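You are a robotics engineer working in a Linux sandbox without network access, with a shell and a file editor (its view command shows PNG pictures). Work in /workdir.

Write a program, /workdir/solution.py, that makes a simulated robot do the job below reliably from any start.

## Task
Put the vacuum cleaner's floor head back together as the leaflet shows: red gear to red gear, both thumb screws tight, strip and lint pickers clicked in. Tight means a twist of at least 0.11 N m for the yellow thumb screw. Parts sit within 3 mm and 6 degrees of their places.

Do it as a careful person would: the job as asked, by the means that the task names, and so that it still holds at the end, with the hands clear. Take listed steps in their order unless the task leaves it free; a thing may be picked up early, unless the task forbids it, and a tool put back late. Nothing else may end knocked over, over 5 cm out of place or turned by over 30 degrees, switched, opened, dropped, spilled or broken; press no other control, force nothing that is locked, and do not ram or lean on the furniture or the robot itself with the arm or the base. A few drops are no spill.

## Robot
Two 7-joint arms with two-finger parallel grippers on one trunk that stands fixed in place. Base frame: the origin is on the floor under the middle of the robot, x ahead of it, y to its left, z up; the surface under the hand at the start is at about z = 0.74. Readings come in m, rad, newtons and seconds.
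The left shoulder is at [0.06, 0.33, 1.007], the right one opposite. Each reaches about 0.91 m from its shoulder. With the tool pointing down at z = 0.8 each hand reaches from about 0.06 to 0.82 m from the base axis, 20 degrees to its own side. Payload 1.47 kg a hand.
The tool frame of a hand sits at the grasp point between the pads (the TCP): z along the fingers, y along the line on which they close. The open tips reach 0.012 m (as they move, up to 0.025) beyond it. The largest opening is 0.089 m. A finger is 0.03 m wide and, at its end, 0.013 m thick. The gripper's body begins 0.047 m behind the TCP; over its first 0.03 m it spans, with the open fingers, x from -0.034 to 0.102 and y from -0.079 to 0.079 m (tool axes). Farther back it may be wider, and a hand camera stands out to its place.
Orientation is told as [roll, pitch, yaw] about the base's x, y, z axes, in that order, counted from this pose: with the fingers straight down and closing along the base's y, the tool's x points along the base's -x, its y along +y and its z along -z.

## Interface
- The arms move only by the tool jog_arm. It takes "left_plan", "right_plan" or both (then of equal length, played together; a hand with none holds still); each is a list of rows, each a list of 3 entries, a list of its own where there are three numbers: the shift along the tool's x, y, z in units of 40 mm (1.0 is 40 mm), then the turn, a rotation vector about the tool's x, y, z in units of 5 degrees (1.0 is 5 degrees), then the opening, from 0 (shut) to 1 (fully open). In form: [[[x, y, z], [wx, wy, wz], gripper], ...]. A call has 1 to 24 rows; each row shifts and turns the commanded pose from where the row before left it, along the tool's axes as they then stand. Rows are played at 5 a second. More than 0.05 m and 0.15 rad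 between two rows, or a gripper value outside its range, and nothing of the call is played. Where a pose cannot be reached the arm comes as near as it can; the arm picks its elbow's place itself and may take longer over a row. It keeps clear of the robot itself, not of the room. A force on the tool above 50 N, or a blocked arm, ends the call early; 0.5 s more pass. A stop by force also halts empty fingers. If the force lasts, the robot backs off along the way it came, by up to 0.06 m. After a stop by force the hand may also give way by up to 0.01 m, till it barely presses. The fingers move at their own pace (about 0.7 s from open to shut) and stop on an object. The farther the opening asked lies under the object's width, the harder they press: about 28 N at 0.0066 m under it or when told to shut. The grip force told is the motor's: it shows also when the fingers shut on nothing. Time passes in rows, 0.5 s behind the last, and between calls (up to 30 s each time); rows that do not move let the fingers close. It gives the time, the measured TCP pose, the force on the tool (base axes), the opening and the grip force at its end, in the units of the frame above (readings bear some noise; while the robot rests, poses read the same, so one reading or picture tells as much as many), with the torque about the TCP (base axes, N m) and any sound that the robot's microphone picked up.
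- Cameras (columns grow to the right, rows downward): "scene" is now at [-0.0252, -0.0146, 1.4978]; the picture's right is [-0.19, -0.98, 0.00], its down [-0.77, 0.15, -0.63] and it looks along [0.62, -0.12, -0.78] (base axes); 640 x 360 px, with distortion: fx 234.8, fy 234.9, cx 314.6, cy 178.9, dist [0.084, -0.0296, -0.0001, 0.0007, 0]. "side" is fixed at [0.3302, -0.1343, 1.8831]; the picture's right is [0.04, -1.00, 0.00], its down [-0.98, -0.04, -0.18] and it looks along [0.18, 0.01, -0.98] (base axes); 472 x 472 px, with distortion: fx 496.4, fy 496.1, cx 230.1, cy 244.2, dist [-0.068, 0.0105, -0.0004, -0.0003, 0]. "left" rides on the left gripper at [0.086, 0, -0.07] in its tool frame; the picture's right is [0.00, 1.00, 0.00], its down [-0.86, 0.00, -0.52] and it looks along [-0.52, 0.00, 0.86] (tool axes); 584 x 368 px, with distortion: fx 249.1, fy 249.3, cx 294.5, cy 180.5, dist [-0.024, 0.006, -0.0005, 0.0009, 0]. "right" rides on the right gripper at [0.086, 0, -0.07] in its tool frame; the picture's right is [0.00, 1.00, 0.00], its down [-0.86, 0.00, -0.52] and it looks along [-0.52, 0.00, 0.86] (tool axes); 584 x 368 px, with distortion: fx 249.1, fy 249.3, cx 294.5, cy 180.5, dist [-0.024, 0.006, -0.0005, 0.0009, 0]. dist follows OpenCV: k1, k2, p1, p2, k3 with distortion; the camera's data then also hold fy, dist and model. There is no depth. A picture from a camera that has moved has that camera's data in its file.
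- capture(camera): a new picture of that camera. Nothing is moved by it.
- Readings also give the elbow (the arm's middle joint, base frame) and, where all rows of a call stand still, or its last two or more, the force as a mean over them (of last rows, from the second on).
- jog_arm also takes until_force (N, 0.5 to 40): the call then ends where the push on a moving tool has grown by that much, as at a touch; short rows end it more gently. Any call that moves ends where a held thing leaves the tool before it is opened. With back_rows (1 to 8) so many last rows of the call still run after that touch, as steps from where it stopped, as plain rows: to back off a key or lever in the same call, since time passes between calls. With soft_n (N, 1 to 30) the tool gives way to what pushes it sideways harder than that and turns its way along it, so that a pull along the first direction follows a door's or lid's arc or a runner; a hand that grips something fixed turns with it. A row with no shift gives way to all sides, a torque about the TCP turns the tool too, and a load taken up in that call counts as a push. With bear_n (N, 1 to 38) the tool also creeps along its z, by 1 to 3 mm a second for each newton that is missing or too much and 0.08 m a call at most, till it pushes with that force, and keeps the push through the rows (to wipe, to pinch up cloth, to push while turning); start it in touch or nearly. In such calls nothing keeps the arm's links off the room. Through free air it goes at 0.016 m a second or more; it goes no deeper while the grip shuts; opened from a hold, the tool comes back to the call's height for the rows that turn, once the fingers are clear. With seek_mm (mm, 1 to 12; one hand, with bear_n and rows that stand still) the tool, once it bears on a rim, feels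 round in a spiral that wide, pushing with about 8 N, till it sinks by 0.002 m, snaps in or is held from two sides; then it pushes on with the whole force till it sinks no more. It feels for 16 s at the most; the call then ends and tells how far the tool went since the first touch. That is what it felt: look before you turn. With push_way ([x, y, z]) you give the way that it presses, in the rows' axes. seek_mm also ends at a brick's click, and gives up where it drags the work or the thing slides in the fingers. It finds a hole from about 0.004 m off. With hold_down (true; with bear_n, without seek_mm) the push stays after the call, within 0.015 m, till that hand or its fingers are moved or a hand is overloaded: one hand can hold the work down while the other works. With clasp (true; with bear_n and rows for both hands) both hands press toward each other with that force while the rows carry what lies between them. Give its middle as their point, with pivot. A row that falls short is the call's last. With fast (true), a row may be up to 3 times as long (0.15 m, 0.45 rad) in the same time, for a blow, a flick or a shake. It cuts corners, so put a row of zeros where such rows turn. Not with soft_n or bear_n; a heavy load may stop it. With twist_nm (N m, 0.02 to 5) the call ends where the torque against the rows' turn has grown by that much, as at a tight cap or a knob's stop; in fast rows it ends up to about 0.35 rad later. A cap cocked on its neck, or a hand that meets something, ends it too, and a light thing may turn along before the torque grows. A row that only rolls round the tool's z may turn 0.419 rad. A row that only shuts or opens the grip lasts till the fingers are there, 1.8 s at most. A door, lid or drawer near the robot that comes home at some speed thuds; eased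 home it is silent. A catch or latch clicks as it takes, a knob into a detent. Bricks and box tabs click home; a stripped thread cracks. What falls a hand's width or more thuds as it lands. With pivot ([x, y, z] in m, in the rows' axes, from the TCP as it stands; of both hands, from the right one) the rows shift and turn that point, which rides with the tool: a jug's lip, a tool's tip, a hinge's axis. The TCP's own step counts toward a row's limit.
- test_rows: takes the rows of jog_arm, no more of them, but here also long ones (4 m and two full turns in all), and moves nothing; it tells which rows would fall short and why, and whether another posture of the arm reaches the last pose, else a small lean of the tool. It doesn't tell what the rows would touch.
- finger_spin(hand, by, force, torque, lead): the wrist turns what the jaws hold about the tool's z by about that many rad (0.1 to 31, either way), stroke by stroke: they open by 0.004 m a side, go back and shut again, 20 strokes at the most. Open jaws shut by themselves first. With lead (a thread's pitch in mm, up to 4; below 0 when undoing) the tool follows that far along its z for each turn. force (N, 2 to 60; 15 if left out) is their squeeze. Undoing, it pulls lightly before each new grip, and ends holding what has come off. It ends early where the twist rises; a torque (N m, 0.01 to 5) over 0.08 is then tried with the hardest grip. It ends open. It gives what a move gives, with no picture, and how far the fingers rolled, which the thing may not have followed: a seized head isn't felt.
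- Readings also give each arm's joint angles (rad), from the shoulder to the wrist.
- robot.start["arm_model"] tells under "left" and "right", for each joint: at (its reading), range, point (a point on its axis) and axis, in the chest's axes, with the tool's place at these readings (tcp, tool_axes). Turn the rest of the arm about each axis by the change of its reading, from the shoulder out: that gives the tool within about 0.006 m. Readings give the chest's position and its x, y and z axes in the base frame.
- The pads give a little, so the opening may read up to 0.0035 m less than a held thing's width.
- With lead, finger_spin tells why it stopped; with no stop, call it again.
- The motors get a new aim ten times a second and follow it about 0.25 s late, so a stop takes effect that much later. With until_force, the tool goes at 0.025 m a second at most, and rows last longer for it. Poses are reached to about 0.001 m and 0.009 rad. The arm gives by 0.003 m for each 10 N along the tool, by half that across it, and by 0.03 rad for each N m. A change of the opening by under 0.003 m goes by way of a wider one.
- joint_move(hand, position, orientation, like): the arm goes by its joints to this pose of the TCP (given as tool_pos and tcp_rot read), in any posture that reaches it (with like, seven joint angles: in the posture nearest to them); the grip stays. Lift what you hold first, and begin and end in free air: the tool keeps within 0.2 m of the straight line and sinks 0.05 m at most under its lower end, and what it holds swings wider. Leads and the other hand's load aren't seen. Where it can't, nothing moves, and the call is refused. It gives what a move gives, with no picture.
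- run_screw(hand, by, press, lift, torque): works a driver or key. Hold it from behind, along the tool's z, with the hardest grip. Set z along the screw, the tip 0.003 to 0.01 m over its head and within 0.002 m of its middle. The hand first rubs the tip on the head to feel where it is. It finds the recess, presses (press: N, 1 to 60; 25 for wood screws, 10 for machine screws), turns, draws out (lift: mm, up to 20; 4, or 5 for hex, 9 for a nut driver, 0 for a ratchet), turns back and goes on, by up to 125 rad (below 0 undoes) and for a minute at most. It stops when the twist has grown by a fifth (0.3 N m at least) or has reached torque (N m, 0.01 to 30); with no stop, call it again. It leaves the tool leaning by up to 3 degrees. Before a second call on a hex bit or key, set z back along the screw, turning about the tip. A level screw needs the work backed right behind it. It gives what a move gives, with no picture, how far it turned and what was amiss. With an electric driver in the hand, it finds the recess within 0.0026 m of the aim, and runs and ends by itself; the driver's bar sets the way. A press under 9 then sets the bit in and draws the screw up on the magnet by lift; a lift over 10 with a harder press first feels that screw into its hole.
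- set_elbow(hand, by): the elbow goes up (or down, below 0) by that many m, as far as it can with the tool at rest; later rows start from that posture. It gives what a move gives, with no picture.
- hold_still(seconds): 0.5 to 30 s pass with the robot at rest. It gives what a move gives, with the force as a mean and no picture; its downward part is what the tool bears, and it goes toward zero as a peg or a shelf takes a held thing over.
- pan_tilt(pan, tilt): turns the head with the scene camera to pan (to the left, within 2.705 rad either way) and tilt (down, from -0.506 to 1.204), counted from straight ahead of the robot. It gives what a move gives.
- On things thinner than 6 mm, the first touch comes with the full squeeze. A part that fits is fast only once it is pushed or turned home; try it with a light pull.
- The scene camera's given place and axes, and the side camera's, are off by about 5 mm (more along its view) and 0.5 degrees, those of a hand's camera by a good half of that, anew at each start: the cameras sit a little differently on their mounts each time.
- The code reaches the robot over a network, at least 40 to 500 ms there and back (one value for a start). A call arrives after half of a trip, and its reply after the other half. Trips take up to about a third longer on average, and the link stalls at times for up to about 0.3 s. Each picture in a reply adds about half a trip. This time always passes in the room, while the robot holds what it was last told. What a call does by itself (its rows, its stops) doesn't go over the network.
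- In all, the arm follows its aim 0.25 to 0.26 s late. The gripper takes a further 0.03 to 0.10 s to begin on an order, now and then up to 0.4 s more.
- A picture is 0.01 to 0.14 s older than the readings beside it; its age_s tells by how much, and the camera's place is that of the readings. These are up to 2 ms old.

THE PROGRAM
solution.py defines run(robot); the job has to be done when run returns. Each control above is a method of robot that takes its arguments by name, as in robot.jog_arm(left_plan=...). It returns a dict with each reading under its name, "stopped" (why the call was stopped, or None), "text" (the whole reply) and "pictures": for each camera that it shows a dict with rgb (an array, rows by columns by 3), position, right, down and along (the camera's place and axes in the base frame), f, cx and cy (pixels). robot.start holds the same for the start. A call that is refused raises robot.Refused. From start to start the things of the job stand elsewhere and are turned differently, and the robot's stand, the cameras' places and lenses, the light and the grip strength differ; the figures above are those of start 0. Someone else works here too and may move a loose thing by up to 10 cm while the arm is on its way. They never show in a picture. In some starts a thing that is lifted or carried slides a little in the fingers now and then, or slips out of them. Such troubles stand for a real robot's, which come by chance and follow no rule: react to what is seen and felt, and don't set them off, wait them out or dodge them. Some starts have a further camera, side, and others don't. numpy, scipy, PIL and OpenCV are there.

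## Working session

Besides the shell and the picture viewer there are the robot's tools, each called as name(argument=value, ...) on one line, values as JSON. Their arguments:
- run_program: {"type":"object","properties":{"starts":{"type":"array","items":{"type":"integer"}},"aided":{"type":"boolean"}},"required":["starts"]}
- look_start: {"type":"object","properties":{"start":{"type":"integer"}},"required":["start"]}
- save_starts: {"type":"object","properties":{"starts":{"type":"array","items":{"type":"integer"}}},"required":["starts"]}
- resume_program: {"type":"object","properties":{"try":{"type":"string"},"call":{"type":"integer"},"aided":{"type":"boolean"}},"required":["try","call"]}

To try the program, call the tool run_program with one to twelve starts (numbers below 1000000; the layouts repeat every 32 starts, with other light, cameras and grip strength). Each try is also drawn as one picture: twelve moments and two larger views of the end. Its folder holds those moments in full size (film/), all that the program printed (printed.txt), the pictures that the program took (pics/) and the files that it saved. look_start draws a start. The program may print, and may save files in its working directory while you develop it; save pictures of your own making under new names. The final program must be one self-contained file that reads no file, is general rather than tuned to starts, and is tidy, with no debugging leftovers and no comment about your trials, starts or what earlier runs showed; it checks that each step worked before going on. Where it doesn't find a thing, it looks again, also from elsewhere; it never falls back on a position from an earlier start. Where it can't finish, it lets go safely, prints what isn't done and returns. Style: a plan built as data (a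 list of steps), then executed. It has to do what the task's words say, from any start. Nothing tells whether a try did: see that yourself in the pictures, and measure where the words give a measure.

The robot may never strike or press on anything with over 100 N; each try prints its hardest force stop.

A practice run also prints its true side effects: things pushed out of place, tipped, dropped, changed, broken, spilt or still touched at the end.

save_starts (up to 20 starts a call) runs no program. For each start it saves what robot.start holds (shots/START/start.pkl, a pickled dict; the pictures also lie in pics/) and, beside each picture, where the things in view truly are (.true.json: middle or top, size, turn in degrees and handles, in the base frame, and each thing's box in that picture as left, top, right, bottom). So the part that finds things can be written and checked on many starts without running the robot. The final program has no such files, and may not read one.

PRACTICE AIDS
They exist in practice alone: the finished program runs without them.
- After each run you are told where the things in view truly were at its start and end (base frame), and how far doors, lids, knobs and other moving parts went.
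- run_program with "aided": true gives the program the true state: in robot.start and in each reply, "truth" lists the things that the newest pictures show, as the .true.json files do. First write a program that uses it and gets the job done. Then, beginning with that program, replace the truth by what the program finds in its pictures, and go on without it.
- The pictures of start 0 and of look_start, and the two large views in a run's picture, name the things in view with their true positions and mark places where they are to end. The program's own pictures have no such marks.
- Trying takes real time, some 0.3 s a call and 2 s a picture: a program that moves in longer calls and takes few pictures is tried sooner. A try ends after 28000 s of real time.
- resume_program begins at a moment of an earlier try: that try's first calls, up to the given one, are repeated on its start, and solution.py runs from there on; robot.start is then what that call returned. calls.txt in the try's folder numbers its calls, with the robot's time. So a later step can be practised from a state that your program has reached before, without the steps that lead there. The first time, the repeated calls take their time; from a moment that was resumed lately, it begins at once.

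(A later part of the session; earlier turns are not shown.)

run_program(starts=[0,5,8,9,10,11,12,13])

```text
start 0: the program ran to its end; ended at 1131 s after 547 calls; force stops 0; side effects: none; picture: runs/018_start0/film.png
truly, at the start (base frame, m): vacuum head housing middle [0.542, -0.121, 0.757], turned -85.0 degrees; brush roller middle [0.771, -0.135, 0.77], turned -93.0 degrees; sole plate middle [0.59, -0.524, 0.749], turned -166.0 degrees; white bearing block middle [0.437, 0.083, 0.755], turned 114.0 degrees; grey wheel middle [0.7, 0.154, 0.768], turned -90.0 degrees; white bearing block middle [0.543, 0.271, 0.755], turned -138.0 degrees; grey wheel middle [0.7, 0.084, 0.768], turned -90.0 degrees; rubber strip middle [0.719, -0.132, 0.754], turned -93.0 degrees; yellow thumb screw middle [0.599, 0.238, 0.752], turned 176.0 degrees; red lint picker middle [0.501, 0.102, 0.747], turned -30.0 degrees; yellow thumb screw middle [0.765, 0.102, 0.752], turned -83.0 degrees; red lint picker middle [0.565, 0.174, 0.747], turned -32.0 degrees; roller stand middle [0.749, -0.134, 0.756], turned -93.0 degrees; wheel holder middle [0.677, 0.119, 0.755], turned -90.0 degrees; leaflet middle [0.961, -0.184, 0.873], turned -90.0 degrees
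truly, at the end (base frame, m): vacuum head housing middle [0.537, -0.115, 0.757], turned -84.0 degrees; brush roller middle [0.472, -0.123, 0.768], turned -83.0 degrees; sole plate middle [0.509, -0.118, 0.776], turned -84.0 degrees; white bearing block middle [0.486, -0.238, 0.759], turned 96.0 degrees; grey wheel middle [0.556, -0.169, 0.77], turned -84.0 degrees; white bearing block middle [0.459, -0.006, 0.759], turned -84.0 degrees; grey wheel middle [0.544, -0.06, 0.77], turned -84.0 degrees; rubber strip middle [0.511, -0.118, 0.786], turned -83.0 degrees; yellow thumb screw middle [0.538, -0.003, 0.775], turned 152.0 degrees; red lint picker middle [0.552, -0.135, 0.785], turned -83.0 degrees; yellow thumb screw middle [0.562, -0.224, 0.775], turned -123.0 degrees; red lint picker middle [0.547, -0.092, 0.784], turned -84.0 degrees
1124 The floor head is together.

start 5: the program ran to its end; ended at 1215 s after 730 calls; force stops 0; side effects: none; picture: runs/018_start5/film.png
truly, at the start (base frame, m): vacuum head housing middle [0.533, -0.177, 0.757], turned -82.0 degrees; brush roller middle [0.761, -0.131, 0.77], turned -96.0 degrees; sole plate middle [0.615, -0.497, 0.749], turned -150.0 degrees; white bearing block middle [0.771, 0.163, 0.755], turned -25.0 degrees; grey wheel middle [0.64, 0.157, 0.768], turned -95.0 degrees; white bearing block middle [0.463, 0.199, 0.755], turned 164.0 degrees; grey wheel middle [0.633, 0.088, 0.768], turned -95.0 degrees; rubber strip middle [0.71, -0.125, 0.754], turned -96.0 degrees; yellow thumb screw middle [0.541, 0.261, 0.752], turned 58.0 degrees; red lint picker middle [0.706, 0.178, 0.747], turned 78.0 degrees; yellow thumb screw middle [0.586, 0.254, 0.752], turned 27.0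 degrees; red lint picker middle [0.475, 0.135, 0.747], turned 50.0 degrees; wheel holder middle [0.613, 0.125, 0.755], turned -95.0 degrees
truly, at the end (base frame, m): vacuum head housing middle [0.528, -0.175, 0.757], turned -82.0 degrees; brush roller middle [0.464, -0.183, 0.768], turned -83.0 degrees; sole plate middle [0.5, -0.178, 0.776], turned -82.0 degrees; white bearing block middle [0.448, -0.068, 0.759], turned -82.0 degrees; grey wheel middle [0.534, -0.118, 0.77], turned -82.0 degrees; white bearing block middle [0.479, -0.299, 0.759], turned 98.0 degrees; grey wheel middle [0.548, -0.227, 0.77], turned 98.0 degrees; rubber strip middle [0.502, -0.178, 0.786], turned -82.0 degrees; yellow thumb screw middle [0.526, -0.063, 0.775], turned 22.0 degrees; red lint picker middle [0.544, -0.194, 0.784], turned 98.0 degrees; yellow thumb screw middle [0.556, -0.283, 0.775], turned 3.0 degrees; red lint picker middle [0.538, -0.151, 0.784], turned 98.0 degrees
227   the right hand was held up on its way: stopped in row 1 (right hand): the held thing left the tool; the commanded pose is now the measured one
401   the housing is not to be seen
1049   the right hand was held up on its way: stopped in row 1 (right hand): the held thing left the tool; the commanded pose is now the measured one
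1117   the fingers did not close well on the lint picker
1121   the lint picker is not where it was
1208 The floor head is together.

start 8: the program ran to its end; ended at 1091 s after 620 calls; force stops 0; side effects: none; picture: runs/018_start8/film.png
truly, at the start (base frame, m): vacuum head housing middle [0.553, -0.149, 0.757], turned -90.0 degrees; brush roller middle [0.782, -0.127, 0.77], turned -91.0 degrees; sole plate middle [0.61, -0.464, 0.749], turned -48.0 degrees; white bearing block middle [0.81, 0.055, 0.755], turned -128.0 degrees; grey wheel middle [0.665, 0.18, 0.768], turned -108.0 degrees; white bearing block middle [0.475, 0.214, 0.755], turned -19.0 degrees; grey wheel middle [0.644, 0.113, 0.768], turned -108.0 degrees; rubber strip middle [0.73, -0.127, 0.754], turned -91.0 degrees; yellow thumb screw middle [0.742, 0.138, 0.752], turned 66.0 degrees; red lint picker middle [0.65, 0.023, 0.747], turned 164.0 degrees; yellow thumb screw middle [0.506, 0.024, 0.752], turned -94.0 degrees; red lint picker middle [0.455, 0.053, 0.747], turned -131.0 degrees; roller stand middle [0.76, -0.127, 0.756], turned -91.0 degrees; wheel holder middle [0.632, 0.154, 0.755], turned -108.0 degrees; leaflet middle [0.923, -0.242, 0.873], turned -91.0 degrees
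truly, at the end (base frame, m): vacuum head housing middle [0.551, -0.147, 0.757], turned -90.0 degrees; brush roller middle [0.486, -0.146, 0.768], turned -90.0 degrees; sole plate middle [0.523, -0.147, 0.776], turned -90.0 degrees; white bearing block middle [0.487, -0.029, 0.759], turned -90.0 degrees; grey wheel middle [0.564, -0.202, 0.77], turned -90.0 degrees; white bearing block middle [0.486, -0.263, 0.759], turned -90.0 degrees; grey wheel middle [0.564, -0.091, 0.77], turned -90.0 degrees; rubber strip middle [0.526, -0.147, 0.786], turned -90.0 degrees; yellow thumb screw middle [0.565, -0.036, 0.775], turned 37.0 degrees; red lint picker middle [0.564, -0.168, 0.784], turned 90.0 degrees; yellow thumb screw middle [0.564, -0.258, 0.775], turned -133.0 degrees; red lint picker middle [0.565, -0.125, 0.784], turned -90.0 degrees
382   the left hand was held up on its way: stopped in row 1 (left hand): the held thing left the tool; the commanded pose is now the measured one
1087 The floor head is together.

start 9: the program ran to its end; ended at 458 s after 296 calls; force stops 0; side effects: vh wheel0 on the floor; picture: runs/018_start9/film.png
truly, at the start (base frame, m): vacuum head housing middle [0.456, -0.237, 0.757], turned -89.0 degrees; brush roller middle [0.658, -0.169, 0.77], turned -85.0 degrees; sole plate middle [0.507, -0.556, 0.749], turned 52.0 degrees; white bearing block middle [0.646, 0.211, 0.755], turned 117.0 degrees; grey wheel middle [0.528, 0.073, 0.768], turned -86.0 degrees; white bearing block middle [0.545, 0.141, 0.755], turned 71.0 degrees; grey wheel middle [0.532, 0.003, 0.768], turned -86.0 degrees; rubber strip middle [0.606, -0.173, 0.754], turned -85.0 degrees; yellow thumb screw middle [0.644, 0.107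, 0.752], turned -47.0 degrees; red lint picker middle [0.587, 0.07, 0.747], turned 93.0 degrees; yellow thumb screw middle [0.392, 0.006, 0.752], turned 126.0 degrees; red lint picker middle [0.348, -0.018, 0.747], turned 102.0 degrees; wheel holder middle [0.506, 0.037, 0.755], turned -86.0 degrees; roller stand middle [0.636, -0.17, 0.756], turned -85.0 degrees
truly, at the end (base frame, m): vacuum head housing middle [0.455, -0.237, 0.757], turned -88.0 degrees; brush roller middle [0.39, -0.238, 0.768], turned -88.0 degrees; sole plate middle [0.507, -0.556, 0.749], turned 52.0 degrees; white bearing block middle [0.386, -0.122, 0.759], turned -88.0 degrees; grey wheel middle [-0.296, -0.915, 0.02], turned 141.0 degrees; white bearing block middle [0.394, -0.356, 0.759], turned 92.0 degrees; grey wheel middle [0.466, -0.182, 0.77], turned -87.0 degrees; rubber strip middle [0.606, -0.173, 0.754], turned -85.0 degrees; yellow thumb screw middle [0.644, 0.107, 0.752], turned -47.0 degrees; red lint picker middle [0.587, 0.07, 0.747], turned 93.0 degrees; yellow thumb screw middle [0.392, 0.006, 0.752], turned 126.0 degrees; red lint picker middle [0.348, -0.018, 0.747], turned 102.0 degrees
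227   the brush roller is not where it was
357   the right hand was held up on its way: stopped in row 12 (right hand): the held thing left the tool; the commanded pose is now the measured one
450   no wheel is to be found
450 Not done: wheels into their forks; sole plate onto the housing; thumb screws in and tight; strip clicked into its channel; lint pickers clicked into their pockets

start 10: the program ran to its end; ended at 770 s after 521 calls; force stops 0; side effects: none; picture: runs/018_start10/film.png
truly, at the start (base frame, m): vacuum head housing middle [0.489, -0.247, 0.757], turned -93.0 degrees; brush roller middle [0.725, -0.292, 0.77], turned -87.0 degrees; sole plate middle [0.601, -0.529, 0.749], turned -1.0 degrees; white bearing block middle [0.538, 0.226, 0.755], turned 20.0 degrees; grey wheel middle [0.523, 0.086, 0.768], turned -96.0 degrees; white bearing block middle [0.378, 0.046, 0.755], turned -157.0 degrees; grey wheel middle [0.515, 0.016, 0.768], turned -96.0 degrees; rubber strip middle [0.673, -0.295, 0.754], turned -87.0 degrees; yellow thumb screw middle [0.469, -0.06, 0.752], turned -120.0 degrees; red lint picker middle [0.716, 0.143, 0.747], turned -96.0 degrees; yellow thumb screw middle [0.644, 0.053, 0.752], turned 169.0 degrees; red lint picker middle [0.666, 0.185, 0.747], turned 140.0 degrees; wheel holder middle [0.496, 0.054, 0.755], turned -96.0 degrees
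truly, at the end (base frame, m): vacuum head housing middle [0.492, -0.246, 0.757], turned -92.0 degrees; brush roller middle [0.428, -0.246, 0.772], turned -92.0 degrees; sole plate middle [0.503, -0.519, 0.749], turned -164.0 degrees; white bearing block middle [0.432, -0.127, 0.759], turned 88.0 degrees; grey wheel middle [0.503, -0.301, 0.77], turned 88.0 degrees; white bearing block middle [0.423, -0.361, 0.759], turned -92.0 degrees; grey wheel middle [0.507, -0.192, 0.77], turned -92.0 degrees; rubber strip middle [0.673, -0.295, 0.754], turned -87.0 degrees; yellow thumb screw middle [0.469, -0.06, 0.752], turned -120.0 degrees; red lint picker middle [0.716, 0.143, 0.747], turned -96.0 degrees; yellow thumb screw middle [0.644, 0.053, 0.752], turned 169.0 degrees; red lint picker middle [0.666, 0.185, 0.747], turned 140.0 degrees
414   the housing is not to be seen
476   the housing is not to be seen
540   the housing is not to be seen
604   the housing is not to be seen
670   the housing is not to be seen
733   the housing is not to be seen
759 Not done: sole plate onto the housing; thumb screws in and tight; strip clicked into its channel; lint pickers clicked into their pockets

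start 11: the program ran to its end; ended at 985 s after 581 calls; force stops 0; side effects: none; picture: runs/018_start11/film.png
truly, at the start (base frame, m): vacuum head housing middle [0.549, -0.191, 0.757], turned -94.0 degrees; brush roller middle [0.77, -0.182, 0.77], turned -85.0 degrees; sole plate middle [0.647, -0.525, 0.749], turned 121.0 degrees; white bearing block middle [0.699, 0.194, 0.755], turned 120.0 degrees; grey wheel middle [0.701, 0.101, 0.768], turned -88.0 degrees; white bearing block middle [0.795, 0.045, 0.755], turned 152.0 degrees; grey wheel middle [0.704, 0.031, 0.768], turned -88.0 degrees; rubber strip middle [0.719, -0.187, 0.754], turned -85.0 degrees; yellow thumb screw middle [0.81, 0.119, 0.752], turned 168.0 degrees; red lint picker middle [0.51, -0.002, 0.747], turned 153.0 degrees; yellow thumb screw middle [0.537, 0.131, 0.752], turned 105.0 degrees; red lint picker middle [0.552, 0.042, 0.747], turned 23.0 degrees; wheel holder middle [0.679, 0.065, 0.755], turned -88.0 degrees
truly, at the end (base frame, m): vacuum head housing middle [0.547, -0.193, 0.757], turned -93.0 degrees; brush roller middle [0.483, -0.19, 0.768], turned -93.0 degrees; sole plate middle [0.519, -0.192, 0.776], turned -93.0 degrees; white bearing block middle [0.489, -0.072, 0.759], turned 87.0 degrees; grey wheel middle [0.564, -0.139, 0.77], turned -93.0 degrees; white bearing block middle [0.475, -0.306, 0.759], turned 87.0 degrees; grey wheel middle [0.557, -0.249, 0.77], turned -93.0 degrees; rubber strip middle [0.521, -0.192, 0.786], turned -93.0 degrees; yellow thumb screw middle [0.567, -0.083, 0.775], turned 157.0 degrees; red lint picker middle [0.562, -0.173, 0.784], turned 86.0 degrees; yellow thumb screw middle [0.554,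 -0.305, 0.775], turned 96.0 degrees; red lint picker middle [0.559, -0.215, 0.784], turned 87.0 degrees
291   the left hand was held up on its way: stopped in row 7 (left hand): the held thing left the tool; the commanded pose is now the measured one
981 The floor head is together.

start 12: the program ran to its end; ended at 463 s after 318 calls; force stops 0; side effects: none; picture: runs/018_start12/film.png
truly, at the start (base frame, m): vacuum head housing middle [0.435, -0.05, 0.757], turned 87.0 degrees; brush roller middle [0.655, -0.033, 0.77], turned -83.0 degrees; sole plate middle [0.502, -0.411, 0.749], turned 109.0 degrees; white bearing block middle [0.313, 0.204, 0.755], turned 56.0 degrees; grey wheel middle [0.493, 0.309, 0.768], turned -85.0 degrees; white bearing block middle [0.642, 0.235, 0.755], turned -78.0 degrees; grey wheel middle [0.499, 0.239, 0.768], turned -85.0 degrees; rubber strip middle [0.604, -0.039, 0.754], turned -83.0 degrees; yellow thumb screw middle [0.438, 0.146, 0.752], turned 33.0 degrees; red lint picker middle [0.392, 0.385, 0.747], turned 86.0 degrees; yellow thumb screw middle [0.697, 0.307, 0.752], turned 144.0 degrees; red lint picker middle [0.371, 0.223, 0.747], turned 100.0 degrees; wheel holder middle [0.473, 0.272, 0.755], turned -85.0 degrees; roller stand middle [0.634, -0.035, 0.756], turned -83.0 degrees
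truly, at the end (base frame, m): vacuum head housing middle [0.435, -0.051, 0.757], turned 88.0 degrees; brush roller middle [0.501, -0.053, 0.768], turned 88.0 degrees; sole plate middle [0.502, -0.411, 0.749], turned 109.0 degrees; white bearing block middle [0.496, -0.17, 0.759], turned 88.0 degrees; grey wheel middle [0.424, 0.005, 0.77], turned -92.0 degrees; white bearing block middle [0.504, 0.063, 0.759], turned -92.0 degrees; grey wheel middle [0.499, 0.24, 0.768], turned -85.0 degrees; rubber strip middle [0.604, -0.039, 0.754], turned -83.0 degrees; yellow thumb screw middle [0.438, 0.146, 0.752], turned 33.0 degrees; red lint picker middle [0.392, 0.385, 0.747], turned 86.0 degrees; yellow thumb screw middle [0.697, 0.307, 0.752], turned 144.0 degrees; red lint picker middle [0.371, 0.223, 0.747], turned 100.0 degrees; wheel holder middle [0.473, 0.272, 0.755], turned -85.0 degrees
276   the wheel is not where it was
308   the wheel is not where it was
338   the wheel is not where it was
370   the wheel is not where it was
402   the wheel is not where it was
457   the wheel is not where it was
457 Not done: wheels into their forks; sole plate onto the housing; thumb screws in and tight; strip clicked into its channel; lint pickers clicked into their pockets

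start 13: the program ran to its end; ended at 500 s after 374 calls; force stops 0; side effects: none; picture: runs/018_start13/film.png
truly, at the start (base frame, m): vacuum head housing middle [0.54, -0.195, 0.757], turned -98.0 degrees; brush roller middle [0.755, -0.179, 0.77], turned -92.0 degrees; sole plate middle [0.576, -0.524, 0.749], turned -16.0 degrees; white bearing block middle [0.679, 0.205, 0.755], turned 50.0 degrees; grey wheel middle [0.653, 0.096, 0.768], turned -111.0 degrees; white bearing block middle [0.829, -0.043, 0.755], turned 175.0 degrees; grey wheel middle [0.627, 0.031, 0.768], turned -111.0 degrees; rubber strip middle [0.703, -0.177, 0.754], turned -92.0 degrees; yellow thumb screw middle [0.457, 0.15, 0.752], turned 93.0 degrees; red lint picker middle [0.776, 0.076, 0.747], turned -9.0 degrees; yellow thumb screw middle [0.519, 0.193, 0.752], turned -13.0 degrees; red lint picker middle [0.499, 0.029, 0.747], turned -24.0 degrees; wheel holder middle [0.618, 0.072, 0.755], turned -111.0 degrees
truly, at the end (base frame, m): vacuum head housing middle [0.54, -0.197, 0.757], turned -97.0 degrees; brush roller middle [0.475, -0.188, 0.768], turned -97.0 degrees; sole plate middle [0.512, -0.193, 0.776], turned -97.0 degrees; white bearing block middle [0.49, -0.073, 0.759], turned 83.0 degrees; grey wheel middle [0.559, -0.143, 0.77], turned -97.0 degrees; white bearing block middle [0.461, -0.305, 0.759], turned 83.0 degrees; grey wheel middle [0.546, -0.253, 0.77], turned -97.0 degrees; rubber strip middle [0.703, -0.177, 0.754], turned -92.0 degrees; yellow thumb screw middle [0.472, 0.03, 0.749], turned -97.0 degrees; red lint picker middle [0.776, 0.076, 0.747], turned -9.0 degrees; yellow thumb screw middle [0.519, 0.193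, 0.752], turned -13.0 degrees; red lint picker middle [0.503, 0.038, 0.746], turned -27.0 degrees
451   the right hand was held up on its way: stopped in row 13 (right hand): the held thing left the tool; the commanded pose is now the measured one
495   no thumb screw is to be found
495 Not done: thumb screws in and tight; strip clicked into its channel; lint pickers clicked into their pockets
```

```bash
cd /workdir; ls; wc -l src/*; cat mk.sh
```

```text
exp
mk.sh
pics
runs
shots
solution.py
src
start0
tools
view
  209 src/a_geom.py
  171 src/b_view.py
  116 src/c_parts.py
  231 src/d_arm.py
  114 src/e_fit.py
  165 src/f_find.py
  110 src/g_plan.py
  258 src/h_bench.py
  302 src/i_work.py
   56 src/z_run.py
 1732 total
#!/bin/bash
# mk.sh [final] [extra.py]
cd /workdir
if [ "$1" = final ]; then cat src/[a-z]_*.py | grep -v '#dev$' > solution.py
else cat src/[a-z]_*.py exp/dev.py $1 > solution.py; fi
(cd /tmp; python3 -c "exec(open('/workdir/solution.py').read())"); date
```

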